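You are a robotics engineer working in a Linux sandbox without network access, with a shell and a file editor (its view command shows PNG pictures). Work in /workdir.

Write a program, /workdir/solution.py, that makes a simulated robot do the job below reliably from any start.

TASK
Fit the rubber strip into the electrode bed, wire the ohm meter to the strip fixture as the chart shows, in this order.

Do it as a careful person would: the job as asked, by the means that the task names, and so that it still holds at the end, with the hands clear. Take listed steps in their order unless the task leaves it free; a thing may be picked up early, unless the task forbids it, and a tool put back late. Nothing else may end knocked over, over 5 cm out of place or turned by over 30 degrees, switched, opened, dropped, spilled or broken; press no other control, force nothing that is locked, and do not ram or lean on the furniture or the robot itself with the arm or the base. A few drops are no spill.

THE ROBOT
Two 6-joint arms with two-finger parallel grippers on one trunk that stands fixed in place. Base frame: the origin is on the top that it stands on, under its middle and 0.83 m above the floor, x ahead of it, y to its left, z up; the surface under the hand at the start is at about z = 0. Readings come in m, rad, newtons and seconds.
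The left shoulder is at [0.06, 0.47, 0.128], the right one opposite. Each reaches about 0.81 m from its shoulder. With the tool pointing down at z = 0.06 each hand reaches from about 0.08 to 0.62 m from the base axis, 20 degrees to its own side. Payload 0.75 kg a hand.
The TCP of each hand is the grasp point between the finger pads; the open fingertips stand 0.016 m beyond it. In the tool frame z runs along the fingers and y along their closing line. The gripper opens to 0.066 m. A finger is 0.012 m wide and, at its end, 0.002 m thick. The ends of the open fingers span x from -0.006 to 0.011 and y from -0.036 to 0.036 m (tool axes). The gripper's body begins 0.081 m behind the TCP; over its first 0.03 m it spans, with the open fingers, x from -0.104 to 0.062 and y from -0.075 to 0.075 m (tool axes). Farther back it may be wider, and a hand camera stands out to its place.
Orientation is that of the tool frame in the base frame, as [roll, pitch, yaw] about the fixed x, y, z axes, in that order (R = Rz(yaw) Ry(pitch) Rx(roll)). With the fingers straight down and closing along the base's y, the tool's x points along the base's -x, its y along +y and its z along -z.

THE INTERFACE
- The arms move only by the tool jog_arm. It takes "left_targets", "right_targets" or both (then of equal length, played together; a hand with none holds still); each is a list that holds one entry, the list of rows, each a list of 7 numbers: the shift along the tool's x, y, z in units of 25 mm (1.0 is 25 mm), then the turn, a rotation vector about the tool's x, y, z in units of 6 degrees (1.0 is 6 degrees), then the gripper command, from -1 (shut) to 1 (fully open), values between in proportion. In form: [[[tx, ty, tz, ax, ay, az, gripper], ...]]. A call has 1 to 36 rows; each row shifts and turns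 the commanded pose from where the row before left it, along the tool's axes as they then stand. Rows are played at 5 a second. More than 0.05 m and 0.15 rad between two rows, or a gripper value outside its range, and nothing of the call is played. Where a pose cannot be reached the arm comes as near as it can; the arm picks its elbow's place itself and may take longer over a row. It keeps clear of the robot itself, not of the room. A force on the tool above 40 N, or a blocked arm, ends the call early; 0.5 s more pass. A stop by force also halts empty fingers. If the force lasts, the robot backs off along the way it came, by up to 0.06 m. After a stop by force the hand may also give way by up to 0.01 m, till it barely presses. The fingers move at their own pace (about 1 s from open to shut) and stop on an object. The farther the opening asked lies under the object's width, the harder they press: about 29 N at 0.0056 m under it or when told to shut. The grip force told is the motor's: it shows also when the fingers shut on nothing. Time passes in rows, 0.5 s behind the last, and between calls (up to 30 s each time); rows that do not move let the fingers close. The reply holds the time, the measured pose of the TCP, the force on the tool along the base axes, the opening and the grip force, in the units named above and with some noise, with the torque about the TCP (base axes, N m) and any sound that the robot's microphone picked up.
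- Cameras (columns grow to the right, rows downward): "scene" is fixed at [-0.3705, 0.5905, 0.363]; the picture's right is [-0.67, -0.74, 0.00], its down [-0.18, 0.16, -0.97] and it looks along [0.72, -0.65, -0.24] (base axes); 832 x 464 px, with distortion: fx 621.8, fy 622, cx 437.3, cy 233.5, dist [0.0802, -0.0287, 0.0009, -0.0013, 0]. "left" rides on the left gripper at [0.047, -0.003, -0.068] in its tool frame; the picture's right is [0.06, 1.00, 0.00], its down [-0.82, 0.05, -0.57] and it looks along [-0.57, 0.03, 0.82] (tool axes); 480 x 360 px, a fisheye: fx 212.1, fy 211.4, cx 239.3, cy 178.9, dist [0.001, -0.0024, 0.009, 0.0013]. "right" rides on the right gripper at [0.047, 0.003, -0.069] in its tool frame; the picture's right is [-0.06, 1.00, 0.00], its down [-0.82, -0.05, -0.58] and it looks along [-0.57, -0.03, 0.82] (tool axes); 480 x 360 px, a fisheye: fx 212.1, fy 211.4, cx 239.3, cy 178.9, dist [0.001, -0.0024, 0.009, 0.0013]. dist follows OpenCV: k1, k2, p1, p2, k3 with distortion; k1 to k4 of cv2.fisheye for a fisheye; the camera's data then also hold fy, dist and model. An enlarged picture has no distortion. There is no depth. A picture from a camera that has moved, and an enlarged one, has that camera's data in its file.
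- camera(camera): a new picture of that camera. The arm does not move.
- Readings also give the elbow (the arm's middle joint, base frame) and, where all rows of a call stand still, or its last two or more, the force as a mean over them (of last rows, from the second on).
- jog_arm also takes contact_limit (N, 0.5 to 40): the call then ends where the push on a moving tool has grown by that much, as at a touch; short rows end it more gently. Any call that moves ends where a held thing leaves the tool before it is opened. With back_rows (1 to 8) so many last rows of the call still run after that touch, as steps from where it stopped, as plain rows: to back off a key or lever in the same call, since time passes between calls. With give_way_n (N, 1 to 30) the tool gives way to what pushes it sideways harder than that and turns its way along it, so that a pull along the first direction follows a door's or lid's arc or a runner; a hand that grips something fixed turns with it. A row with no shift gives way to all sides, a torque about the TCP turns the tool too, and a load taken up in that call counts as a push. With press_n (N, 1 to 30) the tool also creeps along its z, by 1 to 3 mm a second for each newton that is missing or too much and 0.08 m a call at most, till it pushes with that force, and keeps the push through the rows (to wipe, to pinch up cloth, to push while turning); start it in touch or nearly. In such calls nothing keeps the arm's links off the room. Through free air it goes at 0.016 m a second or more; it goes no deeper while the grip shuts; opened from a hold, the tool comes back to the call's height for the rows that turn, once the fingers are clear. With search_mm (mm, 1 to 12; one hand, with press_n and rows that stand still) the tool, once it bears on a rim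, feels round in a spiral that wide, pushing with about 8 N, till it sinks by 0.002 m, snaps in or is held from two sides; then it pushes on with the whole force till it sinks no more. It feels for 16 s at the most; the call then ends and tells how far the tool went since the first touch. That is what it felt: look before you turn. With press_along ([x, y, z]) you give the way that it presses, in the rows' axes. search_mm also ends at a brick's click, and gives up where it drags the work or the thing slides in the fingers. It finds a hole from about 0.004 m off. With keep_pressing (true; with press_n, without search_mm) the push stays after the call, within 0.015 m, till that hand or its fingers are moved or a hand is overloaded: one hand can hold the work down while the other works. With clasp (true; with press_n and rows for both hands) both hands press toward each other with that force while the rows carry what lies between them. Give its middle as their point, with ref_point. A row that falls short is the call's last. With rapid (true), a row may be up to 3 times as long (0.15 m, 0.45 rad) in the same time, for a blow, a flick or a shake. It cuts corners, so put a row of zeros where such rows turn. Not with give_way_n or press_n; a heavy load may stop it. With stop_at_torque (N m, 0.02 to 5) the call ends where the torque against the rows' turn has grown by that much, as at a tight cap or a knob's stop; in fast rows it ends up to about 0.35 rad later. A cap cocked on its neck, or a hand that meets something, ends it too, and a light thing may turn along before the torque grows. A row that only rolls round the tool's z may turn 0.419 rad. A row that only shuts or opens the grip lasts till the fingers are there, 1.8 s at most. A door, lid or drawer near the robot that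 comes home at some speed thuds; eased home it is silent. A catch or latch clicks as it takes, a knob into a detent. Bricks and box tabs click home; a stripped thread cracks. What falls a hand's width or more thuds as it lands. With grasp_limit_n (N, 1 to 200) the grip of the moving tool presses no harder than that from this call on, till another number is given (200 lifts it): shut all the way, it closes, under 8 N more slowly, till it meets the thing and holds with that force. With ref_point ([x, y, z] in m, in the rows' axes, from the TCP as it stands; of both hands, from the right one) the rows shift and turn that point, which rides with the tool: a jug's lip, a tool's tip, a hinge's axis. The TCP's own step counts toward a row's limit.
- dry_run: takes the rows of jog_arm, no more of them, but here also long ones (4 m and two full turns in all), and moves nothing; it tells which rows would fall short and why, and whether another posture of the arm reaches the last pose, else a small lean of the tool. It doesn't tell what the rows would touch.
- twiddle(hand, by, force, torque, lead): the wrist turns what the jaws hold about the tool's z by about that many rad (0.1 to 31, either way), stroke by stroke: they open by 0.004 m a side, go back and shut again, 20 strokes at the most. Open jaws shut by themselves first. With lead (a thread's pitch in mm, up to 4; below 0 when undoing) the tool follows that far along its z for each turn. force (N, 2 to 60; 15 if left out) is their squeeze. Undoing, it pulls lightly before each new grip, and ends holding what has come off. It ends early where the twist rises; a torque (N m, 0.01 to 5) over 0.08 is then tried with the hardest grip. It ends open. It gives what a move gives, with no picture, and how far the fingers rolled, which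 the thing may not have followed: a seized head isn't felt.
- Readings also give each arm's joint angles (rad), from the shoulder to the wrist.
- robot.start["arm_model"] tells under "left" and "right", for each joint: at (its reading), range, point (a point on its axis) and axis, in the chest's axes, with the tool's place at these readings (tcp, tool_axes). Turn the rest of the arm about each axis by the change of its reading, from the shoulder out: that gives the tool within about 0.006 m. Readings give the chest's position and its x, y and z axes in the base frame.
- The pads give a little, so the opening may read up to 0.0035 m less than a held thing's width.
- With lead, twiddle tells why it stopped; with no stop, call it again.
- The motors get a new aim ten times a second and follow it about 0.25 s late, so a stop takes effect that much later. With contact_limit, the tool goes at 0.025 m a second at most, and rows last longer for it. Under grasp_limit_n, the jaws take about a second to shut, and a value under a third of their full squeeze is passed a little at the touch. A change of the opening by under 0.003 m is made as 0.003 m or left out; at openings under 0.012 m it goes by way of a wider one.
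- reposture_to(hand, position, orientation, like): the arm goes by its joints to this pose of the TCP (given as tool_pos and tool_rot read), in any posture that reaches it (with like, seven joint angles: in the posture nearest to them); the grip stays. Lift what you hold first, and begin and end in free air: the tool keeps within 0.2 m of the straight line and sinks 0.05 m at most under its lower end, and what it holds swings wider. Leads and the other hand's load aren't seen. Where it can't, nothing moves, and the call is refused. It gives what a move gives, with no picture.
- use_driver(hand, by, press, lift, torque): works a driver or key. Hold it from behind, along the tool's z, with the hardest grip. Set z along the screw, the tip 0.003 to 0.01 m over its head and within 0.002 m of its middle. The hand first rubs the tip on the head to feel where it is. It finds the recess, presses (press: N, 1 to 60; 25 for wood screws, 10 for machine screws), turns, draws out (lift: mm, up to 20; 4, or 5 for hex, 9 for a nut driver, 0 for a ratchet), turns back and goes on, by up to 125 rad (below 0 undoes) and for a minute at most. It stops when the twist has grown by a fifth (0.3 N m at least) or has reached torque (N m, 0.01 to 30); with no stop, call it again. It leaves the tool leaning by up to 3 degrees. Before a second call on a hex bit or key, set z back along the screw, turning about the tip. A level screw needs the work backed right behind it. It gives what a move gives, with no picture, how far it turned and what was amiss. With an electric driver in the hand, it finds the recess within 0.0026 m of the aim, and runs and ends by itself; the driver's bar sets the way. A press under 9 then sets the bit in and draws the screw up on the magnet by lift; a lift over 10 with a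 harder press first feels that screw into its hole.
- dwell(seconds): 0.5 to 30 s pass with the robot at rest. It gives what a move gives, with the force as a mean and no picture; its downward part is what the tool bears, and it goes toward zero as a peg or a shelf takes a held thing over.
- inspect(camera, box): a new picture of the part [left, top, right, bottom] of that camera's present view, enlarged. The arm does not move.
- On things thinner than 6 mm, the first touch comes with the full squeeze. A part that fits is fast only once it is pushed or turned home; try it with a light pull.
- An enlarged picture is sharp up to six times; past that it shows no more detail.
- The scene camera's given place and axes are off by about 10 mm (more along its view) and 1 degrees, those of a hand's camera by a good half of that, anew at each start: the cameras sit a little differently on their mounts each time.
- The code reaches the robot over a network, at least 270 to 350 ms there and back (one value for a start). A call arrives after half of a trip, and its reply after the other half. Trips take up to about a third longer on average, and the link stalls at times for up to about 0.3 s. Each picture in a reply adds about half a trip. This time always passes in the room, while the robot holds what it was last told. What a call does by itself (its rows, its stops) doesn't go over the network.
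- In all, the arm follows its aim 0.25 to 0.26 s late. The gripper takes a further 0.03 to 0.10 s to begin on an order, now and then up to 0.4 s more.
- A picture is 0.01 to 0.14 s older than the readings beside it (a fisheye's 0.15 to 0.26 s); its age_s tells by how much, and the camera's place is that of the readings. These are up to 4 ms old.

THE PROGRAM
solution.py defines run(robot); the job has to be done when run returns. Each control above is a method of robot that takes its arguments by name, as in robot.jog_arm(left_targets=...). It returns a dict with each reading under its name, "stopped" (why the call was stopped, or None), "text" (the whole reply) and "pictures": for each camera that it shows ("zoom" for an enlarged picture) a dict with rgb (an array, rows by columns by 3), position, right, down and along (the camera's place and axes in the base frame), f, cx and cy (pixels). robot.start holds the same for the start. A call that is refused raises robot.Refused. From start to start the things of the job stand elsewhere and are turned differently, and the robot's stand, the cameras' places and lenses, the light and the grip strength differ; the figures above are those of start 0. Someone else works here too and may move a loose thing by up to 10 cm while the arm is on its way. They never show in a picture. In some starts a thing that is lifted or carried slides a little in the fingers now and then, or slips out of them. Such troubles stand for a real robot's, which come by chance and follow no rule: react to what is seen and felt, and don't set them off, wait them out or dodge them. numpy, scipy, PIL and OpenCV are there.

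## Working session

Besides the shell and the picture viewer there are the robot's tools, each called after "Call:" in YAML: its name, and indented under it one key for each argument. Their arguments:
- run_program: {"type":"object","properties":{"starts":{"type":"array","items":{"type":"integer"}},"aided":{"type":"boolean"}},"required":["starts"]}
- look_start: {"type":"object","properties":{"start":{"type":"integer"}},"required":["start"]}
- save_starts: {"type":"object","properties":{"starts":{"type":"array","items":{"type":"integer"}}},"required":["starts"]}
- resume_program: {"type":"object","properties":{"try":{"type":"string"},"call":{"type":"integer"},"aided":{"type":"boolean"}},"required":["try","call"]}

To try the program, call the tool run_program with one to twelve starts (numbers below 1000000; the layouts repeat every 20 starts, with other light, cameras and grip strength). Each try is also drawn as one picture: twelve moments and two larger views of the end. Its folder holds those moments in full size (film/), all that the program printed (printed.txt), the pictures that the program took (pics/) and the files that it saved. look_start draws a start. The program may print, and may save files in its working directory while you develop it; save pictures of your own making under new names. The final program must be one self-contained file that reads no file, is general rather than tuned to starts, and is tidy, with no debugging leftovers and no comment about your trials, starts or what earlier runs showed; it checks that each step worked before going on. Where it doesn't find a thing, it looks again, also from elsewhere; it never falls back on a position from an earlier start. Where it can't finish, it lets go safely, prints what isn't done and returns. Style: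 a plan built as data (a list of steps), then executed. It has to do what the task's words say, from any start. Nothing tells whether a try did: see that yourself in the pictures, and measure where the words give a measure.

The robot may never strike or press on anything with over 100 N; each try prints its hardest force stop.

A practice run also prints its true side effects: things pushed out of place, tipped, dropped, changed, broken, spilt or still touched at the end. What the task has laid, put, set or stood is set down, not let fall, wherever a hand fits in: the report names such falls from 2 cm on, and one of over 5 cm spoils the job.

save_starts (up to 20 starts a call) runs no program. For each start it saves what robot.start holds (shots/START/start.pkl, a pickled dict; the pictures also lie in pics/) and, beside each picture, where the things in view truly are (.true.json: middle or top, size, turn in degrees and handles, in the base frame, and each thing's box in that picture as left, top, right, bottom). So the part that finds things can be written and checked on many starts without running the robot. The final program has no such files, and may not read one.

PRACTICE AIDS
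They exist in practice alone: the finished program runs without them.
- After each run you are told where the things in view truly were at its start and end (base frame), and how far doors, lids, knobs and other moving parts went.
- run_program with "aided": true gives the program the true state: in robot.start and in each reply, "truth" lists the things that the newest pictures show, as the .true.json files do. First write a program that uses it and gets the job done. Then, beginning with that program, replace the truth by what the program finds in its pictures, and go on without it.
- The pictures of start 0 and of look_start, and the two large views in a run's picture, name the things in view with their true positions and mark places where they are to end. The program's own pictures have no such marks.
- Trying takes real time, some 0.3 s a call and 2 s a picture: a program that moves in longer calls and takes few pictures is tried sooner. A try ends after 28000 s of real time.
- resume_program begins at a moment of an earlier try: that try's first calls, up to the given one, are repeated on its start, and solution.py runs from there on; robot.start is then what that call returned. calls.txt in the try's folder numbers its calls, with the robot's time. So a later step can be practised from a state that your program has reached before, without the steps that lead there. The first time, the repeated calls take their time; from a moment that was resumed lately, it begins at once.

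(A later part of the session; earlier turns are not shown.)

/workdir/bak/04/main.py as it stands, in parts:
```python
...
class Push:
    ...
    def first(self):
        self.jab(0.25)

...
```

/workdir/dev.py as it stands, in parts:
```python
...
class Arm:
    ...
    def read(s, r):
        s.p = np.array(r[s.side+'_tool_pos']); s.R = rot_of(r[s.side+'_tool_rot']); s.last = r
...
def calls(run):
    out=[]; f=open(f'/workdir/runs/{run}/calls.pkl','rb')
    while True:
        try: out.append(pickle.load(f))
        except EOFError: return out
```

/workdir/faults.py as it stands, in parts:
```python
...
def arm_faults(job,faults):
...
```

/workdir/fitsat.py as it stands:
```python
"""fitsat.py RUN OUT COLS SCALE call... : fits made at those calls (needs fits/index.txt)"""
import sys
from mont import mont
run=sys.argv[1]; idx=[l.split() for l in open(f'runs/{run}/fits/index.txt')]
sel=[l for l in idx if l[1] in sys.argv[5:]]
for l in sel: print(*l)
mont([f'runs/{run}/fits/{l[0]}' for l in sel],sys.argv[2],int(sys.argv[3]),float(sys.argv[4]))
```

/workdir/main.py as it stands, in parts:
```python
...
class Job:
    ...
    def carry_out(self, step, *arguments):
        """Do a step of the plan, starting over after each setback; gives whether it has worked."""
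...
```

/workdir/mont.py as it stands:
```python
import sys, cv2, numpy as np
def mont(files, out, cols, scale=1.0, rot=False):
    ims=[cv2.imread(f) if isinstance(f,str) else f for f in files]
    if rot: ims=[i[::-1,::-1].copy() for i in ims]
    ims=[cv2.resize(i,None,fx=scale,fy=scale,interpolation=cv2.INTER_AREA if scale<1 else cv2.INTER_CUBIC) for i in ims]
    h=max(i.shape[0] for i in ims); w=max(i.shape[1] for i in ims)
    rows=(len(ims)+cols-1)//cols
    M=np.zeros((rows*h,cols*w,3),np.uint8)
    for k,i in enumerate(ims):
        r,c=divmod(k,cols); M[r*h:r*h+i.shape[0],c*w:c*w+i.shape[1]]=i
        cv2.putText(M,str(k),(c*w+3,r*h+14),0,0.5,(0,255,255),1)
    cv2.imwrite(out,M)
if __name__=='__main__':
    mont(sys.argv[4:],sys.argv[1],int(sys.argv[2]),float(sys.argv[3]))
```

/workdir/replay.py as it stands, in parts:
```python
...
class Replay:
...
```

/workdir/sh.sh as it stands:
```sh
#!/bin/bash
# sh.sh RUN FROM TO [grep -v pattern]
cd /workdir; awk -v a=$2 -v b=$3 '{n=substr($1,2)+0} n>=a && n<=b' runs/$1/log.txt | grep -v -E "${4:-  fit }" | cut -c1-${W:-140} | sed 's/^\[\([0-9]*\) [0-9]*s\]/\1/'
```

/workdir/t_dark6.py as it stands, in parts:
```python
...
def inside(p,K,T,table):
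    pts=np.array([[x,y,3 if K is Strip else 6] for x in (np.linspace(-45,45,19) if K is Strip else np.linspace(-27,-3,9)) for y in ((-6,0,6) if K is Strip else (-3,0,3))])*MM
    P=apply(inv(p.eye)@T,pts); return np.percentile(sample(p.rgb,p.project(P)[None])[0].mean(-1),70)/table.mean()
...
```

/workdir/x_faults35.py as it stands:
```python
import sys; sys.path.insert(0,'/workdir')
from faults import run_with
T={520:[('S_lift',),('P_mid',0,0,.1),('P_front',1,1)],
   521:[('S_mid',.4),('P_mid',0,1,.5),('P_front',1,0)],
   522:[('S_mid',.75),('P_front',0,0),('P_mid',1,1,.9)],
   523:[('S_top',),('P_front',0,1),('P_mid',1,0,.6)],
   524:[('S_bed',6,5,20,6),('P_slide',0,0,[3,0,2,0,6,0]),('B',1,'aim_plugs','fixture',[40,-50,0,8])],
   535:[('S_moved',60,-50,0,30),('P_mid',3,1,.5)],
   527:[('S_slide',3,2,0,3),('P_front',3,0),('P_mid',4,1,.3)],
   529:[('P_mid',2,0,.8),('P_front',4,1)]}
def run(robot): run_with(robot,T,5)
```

```bash
cd /workdir && ls runs | tail -60 | tr '\n' ' '; cat dev.py; ls bak/05 bak/06 bak/07; cat relog.py; df -h /workdir | tail -1; du -sh runs
```

```text
026_start104 026_start106 026_start107 026_start108 026_start109 026_start112 026_start119 027_start103 028_start108 029_start103 030_start203 030_start207 030_start209 030_start211 030_start213 030_start214 030_start216 030_start219 031_start300 031_start301 031_start302 031_start304 031_start305 031_start306 031_start308 031_start310 031_start312 031_start315 031_start317 031_start318 032_start405 032_start407 032_start410 032_start414 032_start417 032_start419 033_start500 033_start501 033_start502 033_start503 033_start504 033_start505 033_start506 033_start508 034_start601 034_start602 034_start605 034_start607 034_start610 034_start613 034_start616 034_start618 035_start520 035_start521 035_start522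 035_start523 035_start524 035_start527 035_start529 035_start535 import numpy as np, pickle, os, time, json, cv2
from scipy.spatial.transform import Rotation as Rot

def rot_of(rpy): return Rot.from_euler('xyz', rpy).as_matrix()
def down(yaw=0., tilt=0., roll=0.):
    return Rot.from_euler('z', yaw, degrees=True).as_matrix() @ Rot.from_euler('x', roll, degrees=True).as_matrix() @ Rot.from_euler('y', -tilt, degrees=True).as_matrix() @ np.diag([-1., 1, -1])

def camR(pic): 
    M=np.array([pic['right'],pic['down'],pic['along']]).T
    u,_,v=np.linalg.svd(M); return u@v
def projc(pic,X):
    X=np.asarray(X,float)
    if pic.get('model')=='fisheye':
        r=np.hypot(X[...,0],X[...,1])+1e-12; th=np.arctan2(r,X[...,2]); k=pic['dist']
        d=th*(1+k[0]*th**2+k[1]*th**4+k[2]*th**6+k[3]*th**8)
        return np.stack([pic['cx']+pic['f']*d*X[...,0]/r, pic['cy']+pic['fy']*d*X[...,1]/r],-1)
    x=X[...,0]/X[...,2]; y=X[...,1]/X[...,2]
    if pic.get('model')=='radial':
        k=pic['dist']; r2=x*x+y*y; s=1+k[0]*r2+k[1]*r2**2+k[4]*r2**3
        x,y=x*s+2*k[2]*x*y+k[3]*(r2+2*x*x), y*s+k[2]*(r2+2*y*y)+2*k[3]*x*y
    return np.stack([pic['cx']+pic['f']*x,pic['cy']+pic.get('fy',pic['f'])*y],-1)
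def proj(pic,P): return projc(pic,(np.asarray(P)-pic['position'])@camR(pic))
def box_of(pic,P,m=10):
    uv=proj(pic,P); h,w=pic['rgb'].shape[:2]
    lo=np.maximum(uv.min(0)-m,0); hi=np.minimum(uv.max(0)+m,[w,h])
    return [int(lo[0]),int(lo[1]),int(hi[0]),int(hi[1])]

class Arm:
    def __init__(s, robot, side):
        s.robot, s.side = robot, side
        s.read(robot.start); s.cp, s.cR = s.p.copy(), s.R.copy(); s.g = 1.0
    def read(s, r):
        s.p = np.array(r[s.side+'_tool_pos']); s.R = rot_of(r[s.side+'_tool_rot']); s.last = r
    def rows(s, p, R, g, step=0.03, astep=0.12, hold=0):
        rv = Rot.from_matrix(s.cR.T @ R).as_rotvec()
        n = int(max(1, np.ceil(np.linalg.norm(p-s.cp)/step), np.ceil(np.linalg.norm(rv)/astep)))
        out = []; Rk = s.cR
        for k in range(n):
            out.append(list(Rk.T @ (p-s.cp)/n/0.025) + list(rv/n/np.radians(6)) + [g])
            Rk = Rk @ Rot.from_rotvec(rv/n).as_matrix()
        return out + [[0,0,0,0,0,0,g]]*hold
    def go(s, p, R=None, g=None, **k):
        p = np.array(p, float); R = s.cR if R is None else R; s.g = s.g if g is None else g
        kw = {a:k.pop(a) for a in list(k) if a not in ('step','astep','hold')}
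        rows = s.rows(p, R, s.g, **k)
        r = s.robot.jog_arm(**{s.side+'_targets': [[[float(x) for x in w] for w in rows]]}, **kw)
        s.read(r); s.cp, s.cR = p, R
        if 0: print(s.side, "cmd", p.round(4), 'err mm', ((s.p-p)*1000).round(1), 'deg', np.degrees(Rot.from_matrix(s.R@R.T).as_rotvec()).round(2), r['stopped'], r[s.side+'_contact_force'], r['clock'])
        return r

class Rec:
    """logs every call"""
    def __init__(s,robot):
        s._r=robot; s.start=robot.start; s.Refused=robot.Refused; s.f=open('calls.pkl','wb'); pickle.dump(('start',{},robot.start),s.f)
    def __getattr__(s,n):
        fn=getattr(s._r,n)
        def call(**k):
            r=fn(**k); pickle.dump((n,k,r),s.f); s.f.flush(); return r
        return call
def calls(run):
    out=[]; f=open(f'/workdir/runs/{run}/calls.pkl','rb')
    while True:
        try: out.append(pickle.load(f))
        except EOFError: return out
bak/05:
dbg.py
main.py
p1_geom.py
p2_vision.py
p3_shapes.py
p4_things.py
p5_arm.py
p6_job.py

bak/06:
p1_geom.py
p2_vision.py
p3_shapes.py
p4_things.py
p5_arm.py
p6_job.py

bak/07:
p1_geom.py
p2_vision.py
p3_shapes.py
p4_things.py
p5_chart.py
p6_arm.py
p7_job.py
"""relog.py RUN : replay a recorded run under dbg to make log.txt and fits/ in its folder"""
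import sys, os; sys.path.insert(0,'/workdir')
import dbg, dev
from replay import Replay, End
run=sys.argv[1]; robot=Replay(run); os.chdir('/workdir/runs/'+run)
def init(s,r): s._r=r; s.start=r.start; s.Refused=r.Refused; s.f=open('/dev/null','wb')
dev.Rec.__init__=init
try: dbg.whole(robot)
except End: pass
/dev/vda        252G   18G   64G  22% /
16G	runs
```

```bash
cd /workdir && for v in 05 06 07 08; do mkdir -p /tmp/c$v; cat bak/$v/p[0-9]_*.py > /tmp/c$v/main.py; done; mkdir -p blk
cat > t_blk0.py <<'EOF'
"""t_blk0.py CODE RUN : replay and keep every picture in which a lying thing was spotted or measured"""
import sys, pickle, re
code,run=sys.argv[1:3]; sys.path.insert(0,'/tmp/c'+code)
import main as M, numpy as np
sys.path.insert(1,'/workdir')
from replay import Replay, End
import faults
faults.log=lambda *a:None
T={}
if run[:3]=='033':
    T={500:[('S_lift',),('P_mid',0,0,.1),('P_front',1,1)],501:[('S_mid',.4),('P_mid',0,1,.5),('P_front',1,0)],502:[('S_mid',.75),('P_front',0,0),('P_mid',1,1,.9)],503:[('S_top',),('P_front',0,1),('P_mid',1,0,.6)],504:[('S_bed',6,5,20,6),('P_slide',0,0,[3,0,2,0,6,0]),('B',1,'aim_plugs','fixture',[40,-50,0,8])]}
if run[:3]=='035': exec(open('/workdir/x_faults35.py').read().split('faults import run_with')[1].split('def run')[0])
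robot=Replay(run); job=M.Job(robot); ev=[]; first={}; last={}
look=job.rig.look
def l(arm,*x,**k):
    p=look(arm,*x,**k); p.side=arm.side; p.call=robot.n; last[0]=p; return p
job.rig.look=l
def D(p):
    d={k:v for k,v in p.__dict__.items() if k!='rgb'}; return d
mo=job.make_out_box
def make(arm,picture,name):
    r=mo(arm,picture,name)
    if r and arm.side not in first: first[arm.side]=D(picture)
    return r
job.make_out_box=make
sp,me=job.spot,job.measure; inside=[0]
def spot(thing,picture,middle,size):
    r=sp(thing,picture,middle,size)
    if not inside[0]: ev.append(dict(op='spot',name=thing.name,colour=thing.colour,pic=D(picture),middle=middle,size=size,res=r,truth=robot.truth,call=robot.n,boxes=dict(job.rig.boxes)))
    return r
def measure(thing,arm,place):
    inside[0]=1; r=me(thing,arm,place); inside[0]=0
    ev.append(dict(op='measure',name=thing.name,colour=thing.colour,pic=D(last[0]),place=place,res=r and (r.T,r.share,r.count),truth=robot.truth,call=robot.n,boxes=dict(job.rig.boxes)))
    return r
job.spot,job.measure=spot,measure
faults.arm_faults(job,T.get(int(run[-3:]),[]))
M.print=lambda *a:None
try:
    for name,*step in M.PLAN:
        if hasattr(job,'carry_out'):
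            if not job.carry_out(*step): break
        else: step[0](job,*step[1:])
        if not T and job.leads['black'][0].placed: break
except (End,M.Trouble): pass
pickle.dump((first,ev),open(f'/workdir/blk/{run}.pkl','wb')); print(run,len(ev),robot.n,len(robot.c),flush=True)
EOF
(for r in runs/035_*; do echo 08 ${r#runs/}; done; for r in runs/031_*; do echo 06 ${r#runs/}; done; for r in runs/030_*; do echo 05 ${r#runs/}; done; for s in 500 501 502 503 504; do echo 07 033_start$s; done) > /tmp/jobs.txt
time (OMP_NUM_THREADS=1 OPENBLAS_NUM_THREADS=1 xargs -P2 -L1 python3 t_blk0.py < /tmp/jobs.txt) > /tmp/blk.log 2>&1 &
sleep 1; cd /workdir; for s in 521 522 535; do echo == $s; ./sh.sh 035_start$s 0 2000 | grep -v -E "stroke|jab|push|aim_plugs|advance_lead|review" | head -70; done
```

```text
== 521
29 > grasp strip
34   run_up right [ 0.2   0.4  -0.41] F [0.3 0.4 2.6]
38 FAULT drop strip [ 356.85 -272.24   91.22]
40 PRINT Setback: the held thing left the tool
42 > search strip
69 > grasp strip
74   run_up right [ 0.59  0.17 -0.09] F [ 0.1 -0.2  2.8]
76 PRINT Setback: the strip isn't in the fingers
78 > search strip
92 > grasp strip
94 PRINT Setback: the strip isn't where it was
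95 > find_boxes
98 > search strip
162 > grasp strip
167   run_up right [0.53 0.08 2.84] F [-1.4 -2.3 11.9]
168   run_up right [1.83 0.13 2.74] F [-0.7 -2.4 14.9]
169   run_up right [ 0.34  0.06 -0.29] F [-1.8 -2.2 10.8]
171 PRINT Setback: the strip isn't in the fingers
173 > search strip
239 > grasp strip
244   run_up right [1.98 0.61 9.33] F [-2.7 -3.8 22.3]
245 PRINT Setback: the fingers don't get down to the strip
246 > search strip
314 > grasp strip
317 PRINT Setback: the strip isn't where it was
318 > find_boxes
322 > search strip
393 > grasp strip
398   run_up right [-1.08  0.21  1.17] F [ 0.6 -1.2  5.7]
401 > aim_strip
405 > nest_strip
406   run_up right [ 0.58 -0.33 -1.18] F [ 0.4 -0.5  3.2]
409 > release strip
414   home? strip fast False -> True   0.0  -0.3  -0.5   1.6  -0.2  -0.0 [[0.336, -0.11, 0.07]]
414   boxes fixture [ 296.14 -115.04] -0.4 meter [298.01 105.4 ] -0.1
446 > grasp yellow plug for the meter yellow plug for the fixture
451   run_up left [ 0.58  0.63 -0.7 ] F [-0.1  0.2  3.6] right [-0.24 -1.12  0.5 ] F [1.2 1.7 1.4]
456 FAULT drop yellow plug for the fixture [ 240.8  -153.97   70.47]
458 PRINT Setback: the held thing left the tool
465   run_up left [-1.35  0.63 -1.01] F [-1.3  4.9  1.3]
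467   run_up left [-0.46 -0.38  1.06] F [-1.7  5.4  0.3]
468   run_up left [-0.42 -0.9  -1.  ] F [-2.   5.2  0.3]
469   run_up left [-0.19  0.49  0.56] F [-2.5  4.6  1.3]
470   F  0.0 goal  3.0   2.1  -0.2  -0.2   0.1   0.1  -0.2 [-2.8  4.2 -1.1]  
471   F  3.0 goal  4.5   4.4   0.2  -0.2  -0.1   0.0   0.0 [-4.1  2.8 -2.3]  
472   JAB 33.0 F 14.0  18.3  -0.0  -1.0   0.2   0.5   0.4 [-8.6  6.6  4.6] snap 
473 > release yellow plug for the meter
478   home? yellow plug for the meter fast True -> True   0.3   0.0   0.0   0.0   0.0   0.0 [[0.291, 0.142, 0.032]]
479   home? strip fast False -> True   0.0  -0.3  -0.5   1.4  -0.1  -0.0 [[0.336, -0.11, 0.07]]
479   boxes fixture [ 296.32 -115.42] -0.4 meter [298.23 105.98] -0.1
479 > search yellow plug for the fixture
485 > grasp yellow plug for the fixture
489   run_up right [-0.97  0.21  0.42] F [0.2 0.6 1.5]
496   run_up right [ 0.    0.87 -0.95] F [-1.7 -4.8  1. ]
498   run_up right [-0.73  0.02  0.43] F [-1.6 -3.1  0.2]
499   F  0.0 goal  3.0   3.4  -0.2  -0.4   0.0   0.1  -0.2 [-1.8 -3.4  0.5]  
500   F  3.0 goal  4.5   5.7  -0.6  -0.7   0.1   0.2  -0.2 [-3.2 -2.   0.3]  
501   JAB 33.0 F 14.0  20.9  -0.1  -1.1   0.2   0.3  -0.2 [-4.  -0.9 -3.5] snap 
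502 > release yellow plug for the fixture
507   home? yellow plug for the meter fast True -> True   0.4   0.0   0.0   0.0   0.0   0.0 [[0.291, 0.142, 0.032]]
508   home? strip fast False -> True  -0.0  -0.3  -0.5   1.6  -0.2  -0.0 [[0.338, -0.11, 0.07]]
508   home? yellow plug for the fixture fast True -> True   0.7   0.0   0.0   0.0   0.0   0.0 []
508   boxes fixture [ 297.9 -114.4] -0.9 meter [298.48 106.12] -0.1
508 > grasp black plug for the meter black plug for the fixture
513   run_up left [ 1.76  0.51 -0.07] F [-0.1 -0.3  3. ] right [ 1.09 -0.02  0.25] F [-0.3  0.1  2.7]
522   run_up left [-0.43  0.24 -0.62] F [-1.2  4.9  1.2] right [-1.97 -0.08 -1.98] F [-2.  -3.6  0.4]
524 FAULT drop black plug for the meter [271.88  42.56  28.73]
526 PRINT Setback: the held thing left the tool
533   run_up right [0.25 2.22 2.37] F [-1.9 -2.9 -0.3]
535   run_up right [ 0.06  0.77 -0.26] F [-2.3 -4.   0. ]
== 522
29 > grasp strip
34   run_up right [0.29 1.91 0.37] F [ 0.5 -0.2  2.3]
38 FAULT drop strip [ 419.08 -159.61   87.69]
40 PRINT Setback: the held thing left the tool
42 > search strip
52 > grasp strip
56   run_up right [-0.07  0.28  1.14] F [-0.1 -0.8  5.5]
59 > aim_strip
63 > nest_strip
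64   run_up right [-0.4  -0.19  2.47] F [1.3 0.4 2.1]
65   run_up right [0.51 0.03 1.  ] F [1.  1.2 2.7]
68 > release strip
73   home? strip fast False -> True  -0.0  -0.2  -0.5   1.2  -0.1  -0.0 [[0.386, -0.109, 0.07]]
73   boxes fixture [ 345.92 -111.47] -0.2 meter [347.01 108.37] 0.2
104 > grasp yellow plug for the meter yellow plug for the fixture
109   run_up left [ 0.79 -0.45 -0.19] F [-0.6 -0.9  6.9] right [-1.1  -1.38  0.4 ] F [0.1 1.3 8. ]
118   run_up left [-0.02  0.79 -1.48] F [-3.   4.6  0.7] right [-0.82  0.1  -1.23] F [-2.3 -6.9 -0.4]
120 FAULT drop yellow plug for the meter [320.22 141.03  28.09]
122 PRINT Setback: the held thing left the tool
129   run_up right [-0.32 -0.23 -0.34] F [-3.1 -5.8  0.8]
131   run_up right [-0.33  1.34 -1.06] F [-2.7 -5.1 -0.6]
132   run_up right [-0.14 -0.93  0.37] F [-3.3 -5.8  0.6]
133   run_up right [-0.41 -0.17 -0.45] F [-3.6 -6.4 -0.6]
134   F  0.0 goal  3.0   2.2   0.0  -0.7  -0.3   0.1   0.0 [-3.  -5.2  0.2]  
135   F  3.0 goal  4.5   2.5   0.2  -0.7   0.0   0.3  -0.3 [-8.4 -7.1  5. ]  
136   F  6.0 goal  4.5   2.7   0.0  -0.7  -0.0   0.3  -0.2 [-9.6 -5.2  3. ]  
137   F  9.0 goal  4.5   7.7   0.4   0.3   0.3  -0.1   0.1 [-5.9  1.6 -1.1]  
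138   JAB 33.0 F 14.0  20.5   1.1   0.3  -0.1  -0.2  -0.2 [-2.   2.3 -2.2] snap 
139 > release yellow plug for the fixture
144   home? strip fast False -> True  -0.0  -0.2  -0.5   1.3  -0.0  -0.0 [[0.387, -0.109, 0.07]]
144   home? yellow plug for the fixture fast True -> True   0.9   0.0  -0.0   0.0   0.0   0.0 []
144   boxes fixture [ 347.92 -110.91] -0.4 meter [347.79 108.81] 0.2
144 > search yellow plug for the meter
150 > grasp yellow plug for the meter
154   run_up left [ 0.37  0.4  -0.58] F [ 1.8 -0.8  2.6]
156 > rest_for yellow plug for the meter
158 > release yellow plug for the meter
161 PRINT Setback: the yellow plug for the meter sits badly in the fingers
162 > search yellow plug for the meter
167 > grasp yellow plug for the meter
169 PRINT Setback: the yellow plug for the meter isn't where it was
170 > find_boxes
173 > search yellow plug for the meter
223 > grasp yellow plug for the meter
228   run_up left [-0.05  0.14 -0.7 ] F [ 1.2 -1.   2.2]
230 > rest_for yellow plug for the meter
232 > release yellow plug for the meter
235 PRINT Setback: the yellow plug for the meter sits badly in the fingers
236 > search yellow plug for the meter
287 > grasp yellow plug for the meter
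290 PRINT Setback: the yellow plug for the meter isn't where it was
291 > search yellow plug for the meter
340 > grasp yellow plug for the meter
345   run_up left [ 0.39  0.61 -0.77] F [ 0.8 -1.5  2.1]
347 > rest_for yellow plug for the meter
349 > release yellow plug for the meter
352 PRINT Setback: the yellow plug for the meter sits badly in the fingers
353 > find_boxes
356 > search yellow plug for the meter
407 > grasp yellow plug for the meter
412   run_up left [-1.24  0.32 -0.06] F [ 0.8 -0.7  2.6]
414 > rest_for yellow plug for the meter
416 > release yellow plug for the meter
419 PRINT Setback: the yellow plug for the meter sits badly in the fingers
420 > search yellow plug for the meter
468 > grasp yellow plug for the meter
473   run_up left [ 0.01 -0.1   0.98] F [-0.3 -0.3  1.9]
475 > rest_for yellow plug for the meter
477 > release yellow plug for the meter
480 PRINT Setback: the yellow plug for the meter sits badly in the fingers
== 535
27 FAULT moved [60, -50, 0, 30]
27 > grasp strip
30 PRINT Setback: the strip isn't where it was
31 > search strip
35 > grasp strip
39   run_up right [-0.15 -0.82 -0.61] F [ 0.5 -0.5  1.7]
42 > aim_strip
43 PRINT Setback: the strip isn't in the fingers
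45 > search strip
57 > grasp strip
57 PRINT Setback: there is no room to take the strip
58 > find_boxes
61 > search strip
76 > grasp strip
76 PRINT Setback: there is no room to take the strip
77 > search strip
111 PRINT Setback: the strip can't be found
112 > search strip
145 PRINT Setback: the strip can't be found
146 > find_boxes
149 > search strip
186 > grasp strip
191   run_up right [ 2.63  1.83 12.46] F [ 3.   0.5 19. ]
192 PRINT Setback: the fingers don't get down to the strip
193 > search strip
206 > grasp strip
206 PRINT Setback: there is no room to take the strip
207 > search strip
245 PRINT Setback: the strip can't be found
246 > find_boxes
249 > search strip
288 PRINT Setback: the strip can't be found
290 PRINT Could not fit the strip into the electrode bed. The strip isn't home. The red plug for the meter isn't home. The red plug f
```

```bash
cd /workdir && python3 - <<'EOF'
from dev import calls
c=calls('035_start535')
for k in range(34,47):
    n,kw,r=c[k]
    print(k,n,r.get('clock'),r.get('right_opening'),r.get('right_grasp_force'),r.get('right_tool_pos'),r.get('stopped'),r.get('heard'),[l for l in r['text'].split('\n') if not l.startswith(('clock','left_','right_','chest'))][:3] if n=='jog_arm' else '', [(t['name'],t.get('centre'),t.get('yaw'),t.get('tilt')) for t in r.get('truth',[]) if 'strip' in t['name']])
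EOF
cat runs/035_start535/fits/index.txt | awk '$2>=30 && $2<=43'
```

```text
34 inspect None None None None None None  [('rubber strip', [0.408, -0.249, 0.019], -63.0, 0)]
35 inspect None None None None None None  [('rubber strip', [0.408, -0.249, 0.019], -63.0, 0)]
36 jog_arm 72.1 0.0269 0.1 [0.4099, -0.247, 0.0602] None None ["right joints allow a turn about the tool's z of: [4.712, -1.222]"] [('rubber strip', [0.408, -0.249, 0.019], -63.0, 0)]
37 inspect None None None None None None  [('rubber strip', [0.408, -0.249, 0.019], -63.0, 0)]
38 jog_arm 74.9 0.0271 0.7 [0.4048, -0.2501, 0.036] None None ["right joints allow a turn about the tool's z of: [4.712, -1.222]"] [('rubber strip', [0.411, -0.248, 0.022], -63.0, 57)]
39 jog_arm 77.6 0.0269 0.1 [0.4095, -0.2507, 0.0317] None None ["right joints allow a turn about the tool's z of: [4.712, -1.222]"] [('rubber strip', [0.413, -0.247, 0.018], -63.0, 57)]
40 jog_arm 84.1 0.0163 32.7 [0.4094, -0.2498, 0.0314] None None ["right joints allow a turn about the tool's z of: [4.712, -1.222]"] [('rubber strip', [0.414, -0.246, 0.019], -63.0, 87)]
41 jog_arm 86.0 0.0163 33.5 [0.4063, -0.2517, 0.0526] None None ["right joints allow a turn about the tool's z of: [4.712, -1.222]"] [('rubber strip', [0.411, -0.249, 0.04], -63.0, 88)]
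42 inspect None None None None None None  [('rubber strip', [0.411, -0.249, 0.041], -63.0, 88)]
43 jog_arm 90.2 0.0046 32.5 [0.4263, -0.0642, 0.1077] None None ["right joints allow a turn about the tool's z of: [3.84, -2.094]"] [('rubber strip', [0.427, -0.074, 0.089], -87.0, 88)]
44 dwell 92.0 0.0046 32.7 [0.4261, -0.0637, 0.1077] None None  [('rubber strip', [0.427, -0.073, 0.089], -87.0, 88)]
45 jog_arm 93.9 0.0255 0.0 [0.4218, -0.0597, 0.1054] None None ["right joints allow a turn about the tool's z of: [3.84, -2.094]"] [('rubber strip', [0.427, -0.067, 0.085], -77.0, 102)]
46 jog_arm 97.0 0.0655 0.1 [0.3696, -0.1171, 0.2179] None None ["right joints allow a turn about the tool's z of: [2.967, -2.967]"] [('rubber strip', [0.439, -0.059, 0.068], -71.0, 152)]
026_Strip.jpg 30 0.61 56
027_Strip.jpg 30 0.18 27
028_Strip.jpg 34 1.00 159
029_Strip.jpg 35 1.00 159
030_Strip.jpg 37 0.97 136
031_Strip.jpg 42 0.75 89
032_Strip.jpg 42 0.75 88
```

```bash
cd /workdir && python3 - <<'EOF'
from dev import calls
c=calls('035_start522')
for k in list(range(148,170))+list(range(223,233)):
    n,kw,r=c[k]
    print(k,n,r.get('left_opening'),r.get('left_tool_pos'),r.get('stopped'), [(t.get('centre'),t.get('yaw'),t.get('tilt')) for t in r.get('truth',[]) if 'yellow plug' in t['name']])
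EOF
python3 fitsat.py 035_start522 v/a.png 4 0.7 149 150 152 167 169 226 ; cat /tmp/blk.log
```

```text
148 inspect None None None [([0.319, 0.258, 0.008], -62.0, 90)]
149 inspect None None None [([0.319, 0.258, 0.008], -62.0, 90)]
150 inspect None None None [([0.319, 0.258, 0.008], -62.0, 90)]
151 jog_arm 0.0194 [0.3073, 0.2429, 0.0588] None [([0.319, 0.258, 0.008], -62.0, 90)]
152 inspect None None None [([0.319, 0.258, 0.008], -62.0, 90)]
153 jog_arm 0.0194 [0.3076, 0.2483, 0.0311] None [([0.319, 0.258, 0.008], -62.0, 90)]
154 jog_arm 0.0194 [0.309, 0.248, 0.0209] None [([0.319, 0.258, 0.008], -62.0, 90)]
155 jog_arm 0.0154 [0.3089, 0.2481, 0.0205] None [([0.319, 0.258, 0.008], -63.0, 90)]
156 jog_arm 0.0154 [0.2858, 0.252, 0.0558] None [([0.29, 0.255, 0.041], -61.0, 67)]
157 jog_arm 0.0154 [0.3099, 0.2475, 0.0356] None [([0.32, 0.257, 0.024], -62.0, 90)]
158 jog_arm 0.0154 [0.3097, 0.2478, 0.0202] None [([0.32, 0.257, 0.008], -63.0, 90)]
159 jog_arm 0.0154 [0.3099, 0.2477, 0.0202] None [([0.32, 0.257, 0.008], -63.0, 90)]
160 jog_arm 0.0232 [0.3099, 0.2477, 0.0203] None [([0.32, 0.258, 0.009], -63.0, 89)]
161 jog_arm 0.0232 [0.3016, 0.245, 0.0543] None [([0.32, 0.258, 0.009], -63.0, 89)]
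162 dwell 0.0232 [0.3018, 0.2445, 0.055] None [([0.32, 0.258, 0.009], -63.0, 89)]
163 jog_arm 0.0658 [0.3178, 0.2708, 0.1783] None [([0.32, 0.258, 0.009], -63.0, 89)]
164 camera None None None [([0.32, 0.258, 0.009], -63.0, 89)]
165 inspect None None None [([0.32, 0.258, 0.009], -63.0, 89)]
166 inspect None None None [([0.32, 0.258, 0.009], -63.0, 89)]
167 inspect None None None [([0.32, 0.258, 0.009], -63.0, 89)]
168 jog_arm 0.0241 [0.3088, 0.246, 0.0572] None [([0.32, 0.258, 0.009], -63.0, 89)]
169 inspect None None None [([0.32, 0.258, 0.009], -63.0, 89)]
223 inspect None None None [([0.32, 0.258, 0.009], -63.0, 89)]
224 jog_arm 0.0658 [0.1402, 0.1368, 0.1601] None [([0.32, 0.258, 0.009], -63.0, 89)]
225 jog_arm 0.0197 [0.3065, 0.2453, 0.0556] None [([0.32, 0.258, 0.009], -63.0, 89)]
226 inspect None None None [([0.32, 0.258, 0.009], -63.0, 89)]
227 jog_arm 0.0197 [0.3099, 0.2482, 0.031] None [([0.32, 0.258, 0.009], -63.0, 89)]
228 jog_arm 0.0197 [0.3087, 0.2484, 0.0216] None [([0.32, 0.258, 0.009], -63.0, 89)]
229 jog_arm 0.0154 [0.3089, 0.2483, 0.0214] None [([0.32, 0.258, 0.009], -64.0, 89)]
230 jog_arm 0.0154 [0.2861, 0.2531, 0.0585] None [([0.29, 0.256, 0.043], -57.0, 65)]
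231 jog_arm 0.0154 [0.3106, 0.2473, 0.0345] None [([0.322, 0.257, 0.022], -64.0, 89)]
232 jog_arm 0.0154 [0.3094, 0.246, 0.0224] None [([0.32, 0.256, 0.009], -64.0, 89)]
104_Plug.jpg 149 0.93 121
105_Plug.jpg 150 0.18 16
106_Plug.jpg 150 0.29 26
107_Plug.jpg 152 0.54 63
108_Plug.jpg 152 0.54 65
109_Plug.jpg 152 0.99 123
112_Plug.jpg 167 0.96 129
113_Plug.jpg 169 0.74 84
114_Plug.jpg 169 0.24 29
115_Plug.jpg 169 0.73 85
198_Plug.jpg 226 0.57 66
199_Plug.jpg 226 0.28 33
200_Plug.jpg 226 0.85 104
```

View /workdir/v/a.png

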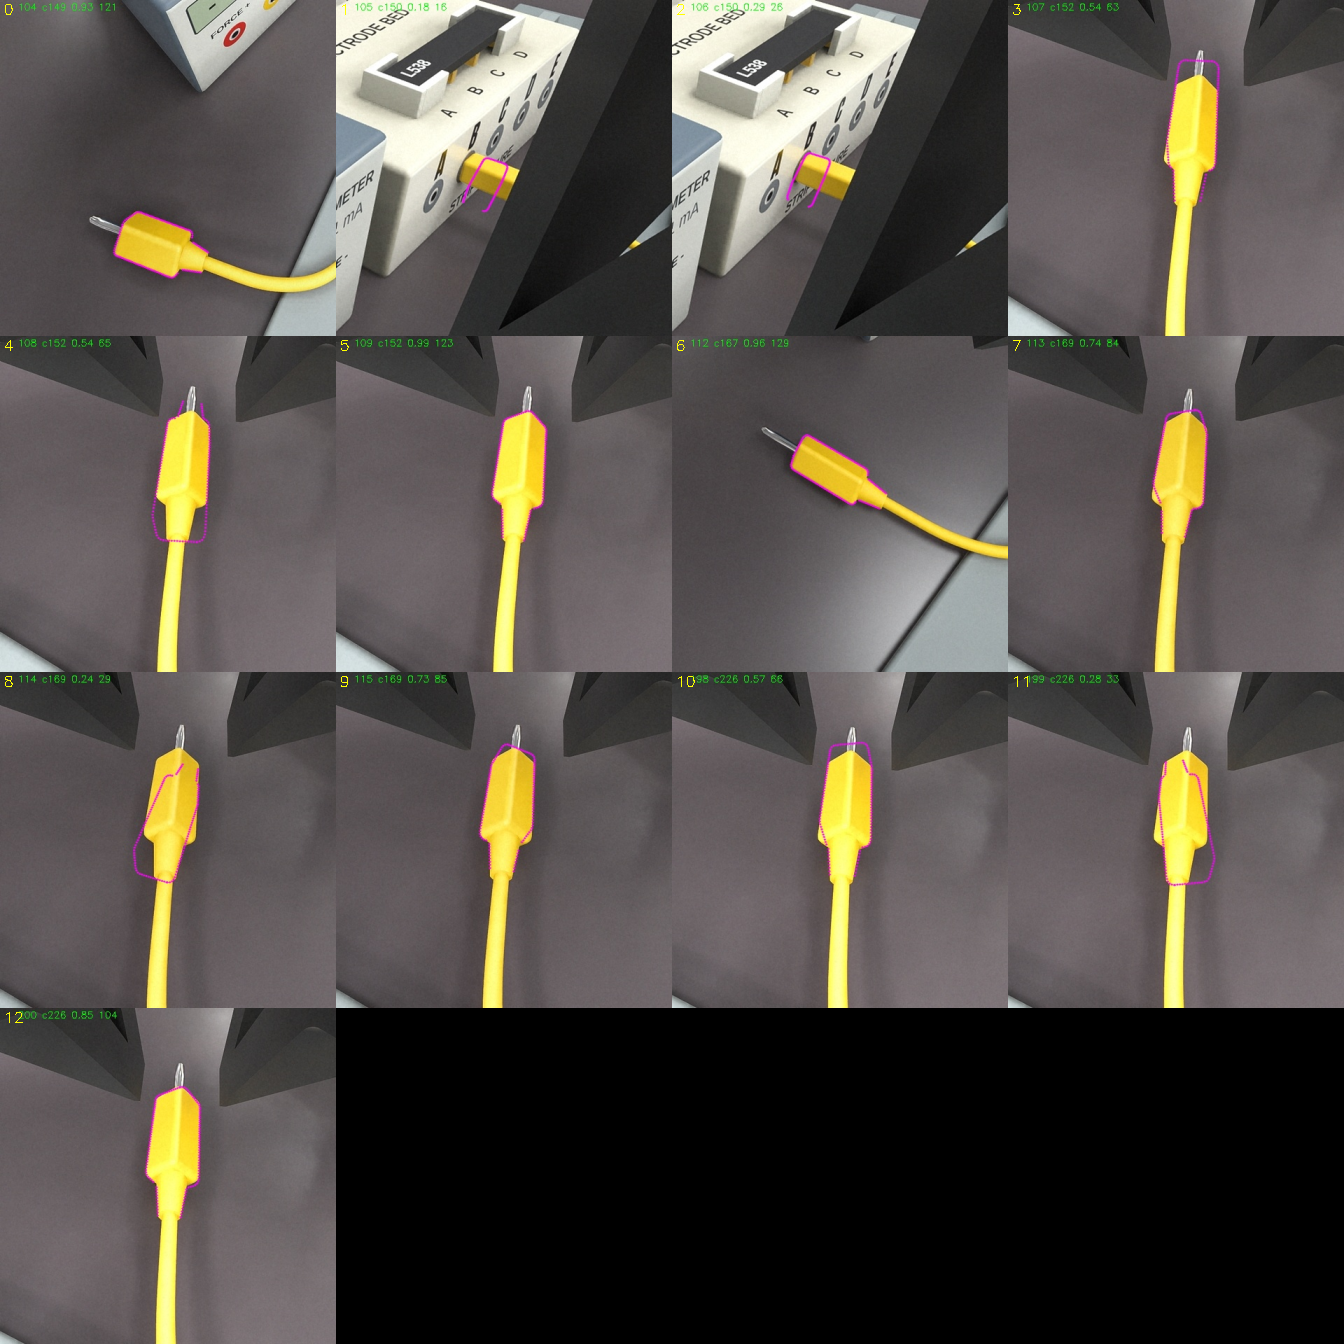

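```bash
cd /workdir && ./sh.sh 035_start529 0 2000 | grep -v -E "stroke|jab|push|aim_plugs|advance_lead|review|  F | run_up|home\?|JAB" | sed -n 20,75p; ./sh.sh 035_start521 535 2000 | grep -v -E "stroke|jab|push|aim_plugs|advance_lead|review|  F | run_up|home\?|JAB" | head -30; ./sh.sh 035_start523 0 2000 | grep -v -E "stroke|jab|push|aim_plugs|advance_lead|review|  F | run_up|home\?|JAB|boxes|release" | head -60
```

```text
307 > search strip
354 > grasp strip
362 > aim_strip
366 > nest_strip
372 PRINT Setback: the strip hasn't gone into the bed
373 > aim_strip
377 > nest_strip
382 PRINT Setback: the strip hasn't gone into the bed
383 > aim_strip
387 > nest_strip
393 > release strip
398   boxes fixture [352.44 -61.84] -0.8 meter [354.44 157.24] -0.4
431 > search black plug for the meter black plug for the fixture
467 > grasp black plug for the meter black plug for the fixture
493 > release black plug for the meter black plug for the fixture
499   boxes fixture [353.46 -61.92] -0.4 meter [354.5  157.61] 0.2
499 > grasp yellow plug for the meter yellow plug for the fixture
524 > release yellow plug for the meter yellow plug for the fixture
530   boxes fixture [354.62 -61.99] -0.6 meter [355.52 157.45] 0.2
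530 > grasp green plug for the meter green plug for the fixture
540 FAULT drop green plug for the meter [309.41 184.98  82.05]
542 PRINT Setback: the held thing left the tool
555 > release green plug for the fixture
561   boxes fixture [358.34 -65.1 ] 1.5 meter [355.79 157.58] 0.2
561 > search green plug for the meter
601 > grasp green plug for the meter
604 PRINT Setback: the green plug for the meter isn't where it was
606 > search green plug for the meter
652 > grasp green plug for the meter
655 PRINT Setback: the green plug for the meter isn't where it was
656 > find_boxes
659 > search green plug for the meter
704 > grasp green plug for the meter
707 PRINT Setback: the green plug for the meter isn't where it was
709 > search green plug for the meter
751 > grasp green plug for the meter
754 PRINT Setback: the green plug for the meter isn't where it was
755 > search green plug for the meter
797 > grasp green plug for the meter
800 PRINT Setback: the green plug for the meter isn't where it was
801 > find_boxes
804 > search green plug for the meter
849 > grasp green plug for the meter
852 PRINT Setback: the green plug for the meter isn't where it was
853 > search green plug for the meter
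895 > grasp green plug for the meter
898 PRINT Setback: the green plug for the meter isn't where it was
899 > search green plug for the meter
942 > grasp green plug for the meter
945 PRINT Setback: the green plug for the meter isn't where it was
946 > find_boxes
949 > search green plug for the meter
992 > grasp green plug for the meter
995 PRINT Setback: the green plug for the meter isn't where it was
997 PRINT Could not wire lead 3 of 5. The red plug for the meter isn't home. The red plug for the fixture isn't home. The green plug
539 > pull black plug for the fixture  14.0  -0.0  -0.0   0.0   0.0   0.0 J3 1.94 roll 0
546 > release black plug for the fixture
552   boxes fixture [ 297.53 -115.98] -0.4 meter [298.8  106.34] -0.1
552 > search black plug for the meter
598 > grasp black plug for the meter
601 PRINT Setback: the black plug for the meter isn't where it was
602 > search black plug for the meter
648 PRINT Setback: the black plug for the meter can't be found
649 > find_boxes
652 > search black plug for the meter
699 > grasp black plug for the meter
702 PRINT Setback: the black plug for the meter isn't where it was
703 > search black plug for the meter
750 > grasp black plug for the meter
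751 PRINT Setback: there is no room to take the black plug for the meter
752 > search black plug for the meter
791 PRINT Setback: the black plug for the meter can't be found
792 > find_boxes
795 > search black plug for the meter
832 > grasp black plug for the meter
835 PRINT Setback: the black plug for the meter isn't where it was
836 > search black plug for the meter
883 > grasp black plug for the meter
884 PRINT Setback: there is no room to take the black plug for the meter
885 > search black plug for the meter
923 PRINT Setback: the black plug for the meter can't be found
924 > find_boxes
927 > search black plug for the meter
964 PRINT Setback: the black plug for the meter can't be found
966 PRINT Could not wire lead 2 of 5. The red plug for the meter isn't home. The red plug for the fixture isn't home. The green plug
28 > grasp strip
36 > aim_strip
38 FAULT drop strip [371.58 -13.01  88.47]
40 PRINT Setback: the held thing left the tool
42 > search strip
49 > grasp strip
56 > aim_strip
60 > nest_strip
104 > search black plug for the meter black plug for the fixture
140 > grasp black plug for the meter black plug for the fixture
142 PRINT Setback: the black plug for the meter isn't where it was
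143 > search black plug for the meter black plug for the fixture
205 > grasp black plug for the meter black plug for the fixture
207 PRINT Setback: the black plug for the meter isn't where it was
208 > search black plug for the meter black plug for the fixture
269 > grasp black plug for the meter black plug for the fixture
271 PRINT Setback: the black plug for the meter isn't where it was
275 > search black plug for the meter black plug for the fixture
340 > grasp black plug for the meter black plug for the fixture
356 FAULT drop black plug for the fixture [276.99 -45.2   28.32]
358 PRINT Setback: the held thing left the tool
379 > search black plug for the fixture
423 > grasp black plug for the fixture
426 PRINT Setback: the black plug for the fixture isn't where it was
427 > search black plug for the fixture
467 > grasp black plug for the fixture
475 > rest_for black plug for the fixture
480 PRINT Setback: the black plug for the fixture can't be made out in the fingers
484 > search black plug for the fixture
528 > grasp black plug for the fixture
552 > grasp blue plug for the meter blue plug for the fixture
562 FAULT drop blue plug for the meter [216.53 224.32  76.29]
564 PRINT Setback: the held thing left the tool
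583 > search blue plug for the meter
634 > grasp blue plug for the meter
635 PRINT Setback: there is no room to take the blue plug for the meter
636 > search blue plug for the meter
686 > grasp blue plug for the meter
687 PRINT Setback: there is no room to take the blue plug for the meter
691 > search blue plug for the meter
742 > grasp blue plug for the meter
765 > grasp red plug for the meter red plug for the fixture
793 > pull red plug for the fixture  14.0  -0.0  -0.0   0.0   0.0   0.0 J3 1.02 roll 0
820 > grasp yellow plug for the meter yellow plug for the fixture
855 > grasp green plug for the meter green plug for the fixture
894 PRINT The strip is in its bed and all five leads are plugged in.
```

```bash
cd /workdir && python3 - <<'EOF'
from dev import calls
c=calls('035_start529')
for k in list(range(354,398)):
    n,kw,r=c[k]
    print(k,n,r.get('right_opening'),r.get('right_tool_pos'),r.get('right_contact_force'),r.get('stopped'), [(t.get('centre',t.get('top')),t.get('yaw'),t.get('tilt')) for t in r.get('truth',[]) if 'strip' in t['name'] or 'bed' in t['name']])
EOF
python3 fitsat.py 035_start529 v/a.png 4 0.7 357 362 364 366 375 377 385 387 ; cat /tmp/blk.log
```

```text
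354 inspect None None None None [([0.407, -0.245, 0.019], -102.0, 0), ([0.387, -0.06, 0.067], -90.0, None)]
355 jog_arm 0.066 [0.1372, -0.1225, 0.1603] [-0.1, 0.0, 1.1] None [([0.407, -0.245, 0.019], -102.0, 0), ([0.387, -0.06, 0.067], -90.0, None)]
356 jog_arm 0.0269 [0.4138, -0.2348, 0.0515] [2.8, 0.1, 2.1] None [([0.407, -0.245, 0.019], -102.0, 0), ([0.387, -0.06, 0.067], -90.0, None)]
357 inspect None None None None [([0.407, -0.245, 0.019], -102.0, 0), ([0.387, -0.06, 0.067], -90.0, None)]
358 jog_arm 0.0269 [0.4085, -0.2283, 0.0385] [-0.6, -0.1, 2.2] None [([0.407, -0.245, 0.019], -102.0, 0), ([0.387, -0.06, 0.067], -90.0, None)]
359 jog_arm 0.0269 [0.41, -0.23, 0.0315] [1.6, 0.9, 2.4] None [([0.407, -0.245, 0.019], -102.0, 0), ([0.387, -0.06, 0.067], -90.0, None)]
360 jog_arm 0.0182 [0.4094, -0.2296, 0.0312] [-0.2, -1.3, 3.1] None [([0.406, -0.245, 0.019], -101.0, 0), ([0.387, -0.06, 0.067], -90.0, None)]
361 jog_arm 0.0182 [0.4086, -0.2308, 0.0546] [-0.6, 0.6, -4.0] None [([0.405, -0.247, 0.043], -101.0, 0), ([0.387, -0.06, 0.067], -90.0, None)]
362 inspect None None None None [([0.406, -0.247, 0.043], -101.0, 0), ([0.387, -0.06, 0.067], -90.0, None)]
363 jog_arm 0.0182 [0.4192, -0.044, 0.1031] [-6.0, -6.7, -0.6] None [([0.42, -0.062, 0.091], -90.0, 1), ([0.387, -0.06, 0.067], -90.0, None)]
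364 inspect None None None None [([0.42, -0.062, 0.091], -90.0, 1), ([0.387, -0.06, 0.067], -90.0, None)]
365 jog_arm 0.0182 [0.3886, -0.043, 0.1009] [7.0, 6.8, 0.3] None [([0.389, -0.061, 0.088], -90.0, 1), ([0.387, -0.06, 0.067], -90.0, None)]
366 inspect None None None None [([0.389, -0.061, 0.088], -90.0, 1), ([0.387, -0.06, 0.067], -90.0, None)]
367 jog_arm 0.0182 [0.3861, -0.0407, 0.0998] [1.2, 0.4, 2.4] None [([0.384, -0.058, 0.086], -90.0, 11), ([0.387, -0.06, 0.067], -90.0, None)]
368 jog_arm 0.0182 [0.3867, -0.042, 0.0982] [0.6, 1.1, 2.7] None [([0.384, -0.059, 0.084], -90.0, 11), ([0.387, -0.06, 0.067], -90.0, None)]
369 jog_arm 0.0182 [0.3851, -0.0393, 0.0972] [1.0, 0.5, 2.7] None [([0.383, -0.056, 0.083], -90.0, 11), ([0.387, -0.06, 0.067], -90.0, None)]
370 jog_arm 0.0182 [0.3877, -0.0435, 0.0875] [0.8, -1.0, 12.4] None [([0.388, -0.061, 0.075], -90.0, 3), ([0.387, -0.06, 0.067], -90.0, None)]
371 jog_arm 0.018 [0.3848, -0.0413, 0.0875] [1.5, -6.0, 4.5] None [([0.386, -0.059, 0.075], -90.0, 2), ([0.387, -0.06, 0.067], -90.0, None)]
372 jog_arm 0.0182 [0.3849, -0.0411, 0.0874] [-3.4, -2.4, 10.0] None [([0.385, -0.059, 0.075], -90.0, 2), ([0.387, -0.06, 0.067], -90.0, None)]
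373 dwell 0.0182 [0.3849, -0.0411, 0.0874] [-4.0, -3.3, 10.5] None [([0.386, -0.059, 0.075], -90.0, 2), ([0.387, -0.06, 0.067], -90.0, None)]
374 jog_arm 0.018 [0.4196, -0.046, 0.1024] [-5.6, -5.9, -1.7] None [([0.42, -0.064, 0.09], -90.0, 2), ([0.387, -0.06, 0.067], -90.0, None)]
375 inspect None None None None [([0.42, -0.064, 0.09], -90.0, 2), ([0.387, -0.06, 0.067], -90.0, None)]
376 jog_arm 0.018 [0.3841, -0.0403, 0.1009] [5.7, 7.0, 0.4] None [([0.385, -0.058, 0.088], -90.0, 2), ([0.387, -0.06, 0.067], -90.0, None)]
377 inspect None None None None [([0.385, -0.058, 0.088], -90.0, 2), ([0.387, -0.06, 0.067], -90.0, None)]
378 jog_arm 0.018 [0.3862, -0.0396, 0.1] [0.4, -0.1, 2.9] None [([0.384, -0.056, 0.086], -90.0, 9), ([0.387, -0.06, 0.067], -90.0, None)]
379 jog_arm 0.018 [0.3865, -0.0412, 0.0988] [1.2, 1.7, 3.1] None [([0.384, -0.058, 0.085], -90.0, 10), ([0.387, -0.06, 0.067], -90.0, None)]
380 jog_arm 0.0182 [0.3876, -0.0437, 0.0878] [0.4, -1.5, 13.4] None [([0.388, -0.061, 0.075], -90.0, 4), ([0.387, -0.06, 0.067], -90.0, None)]
381 jog_arm 0.018 [0.3849, -0.0413, 0.088] [-1.2, -9.8, 4.2] None [([0.386, -0.059, 0.075], -90.0, 3), ([0.387, -0.06, 0.067], -90.0, None)]
382 jog_arm 0.0182 [0.3851, -0.0415, 0.0878] [-1.9, -0.6, 9.7] None [([0.386, -0.059, 0.075], -90.0, 3), ([0.387, -0.06, 0.067], -90.0, None)]
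383 dwell 0.0182 [0.3851, -0.0416, 0.0878] [-2.3, -1.6, 11.8] None [([0.386, -0.059, 0.075], -90.0, 3), ([0.387, -0.06, 0.067], -90.0, None)]
384 jog_arm 0.018 [0.4199, -0.0461, 0.1018] [-2.8, -4.2, -0.2] None [([0.42, -0.064, 0.09], -90.0, 3), ([0.387, -0.06, 0.067], -90.0, None)]
385 inspect None None None None [([0.42, -0.064, 0.09], -90.0, 3), ([0.387, -0.06, 0.067], -90.0, None)]
386 jog_arm 0.018 [0.387, -0.041, 0.1026] [5.8, 6.6, -0.8] None [([0.387, -0.057, 0.089], -91.0, 4), ([0.387, -0.06, 0.067], -90.0, None)]
387 inspect None None None None [([0.387, -0.057, 0.089], -91.0, 4), ([0.387, -0.06, 0.067], -90.0, None)]
388 jog_arm 0.018 [0.3861, -0.0436, 0.1044] [1.8, 1.6, 2.2] None [([0.384, -0.059, 0.09], -90.0, 12), ([0.387, -0.06, 0.067], -90.0, None)]
389 jog_arm 0.018 [0.3882, -0.0422, 0.1033] [0.6, 1.0, 3.1] None [([0.386, -0.057, 0.089], -90.0, 12), ([0.387, -0.06, 0.067], -90.0, None)]
390 jog_arm 0.018 [0.3865, -0.0423, 0.101] [0.7, 0.9, 2.0] None [([0.384, -0.057, 0.086], -91.0, 12), ([0.387, -0.06, 0.067], -90.0, None)]
391 jog_arm 0.018 [0.3883, -0.0451, 0.0881] [-0.8, -2.1, 10.0] None [([0.388, -0.061, 0.074], -90.0, 4), ([0.387, -0.06, 0.067], -90.0, None)]
392 jog_arm 0.018 [0.3857, -0.0426, 0.0884] [6.2, -0.7, 6.6] None [([0.386, -0.059, 0.074], -90.0, 4), ([0.387, -0.06, 0.067], -90.0, None)]
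393 jog_arm 0.0182 [0.3859, -0.0429, 0.0883] [-3.2, -3.5, 6.4] None [([0.386, -0.059, 0.074], -90.0, 4), ([0.387, -0.06, 0.067], -90.0, None)]
394 jog_arm 0.0182 [0.3859, -0.0429, 0.0884] [-0.5, 0.1, 0.5] None [([0.386, -0.059, 0.074], -90.0, 4), ([0.387, -0.06, 0.067], -90.0, None)]
395 jog_arm 0.0312 [0.386, -0.0425, 0.0886] [3.9, 4.2, 0.1] None [([0.386, -0.06, 0.07], -90.0, 0), ([0.387, -0.06, 0.067], -90.0, None)]
396 jog_arm 0.0312 [0.3841, -0.0523, 0.1177] [0.4, 0.1, -4.1] None [([0.386, -0.06, 0.07], -90.0, 0), ([0.387, -0.06, 0.067], -90.0, None)]
397 jog_arm 0.066 [0.3174, -0.0583, 0.1215] [-2.8, -5.5, -1.4] None [([0.386, -0.06, 0.07], -90.0, 0), ([0.387, -0.06, 0.067], -90.0, None)]
513_Strip.jpg 357 0.73 99
514_Strip.jpg 357 0.78 111
515_Strip.jpg 362 0.88 108
516_Strip.jpg 362 0.94 102
517_Strip.jpg 364 0.89 97
518_Strip.jpg 364 0.88 97
519_box_shape.jpg 366 0.95 71
520_Strip.jpg 375 0.91 97
521_box_shape.jpg 377 0.83 63
522_Strip.jpg 385 0.80 82
523_Strip.jpg 385 0.80 82
524_box_shape.jpg 387 0.85 68
```

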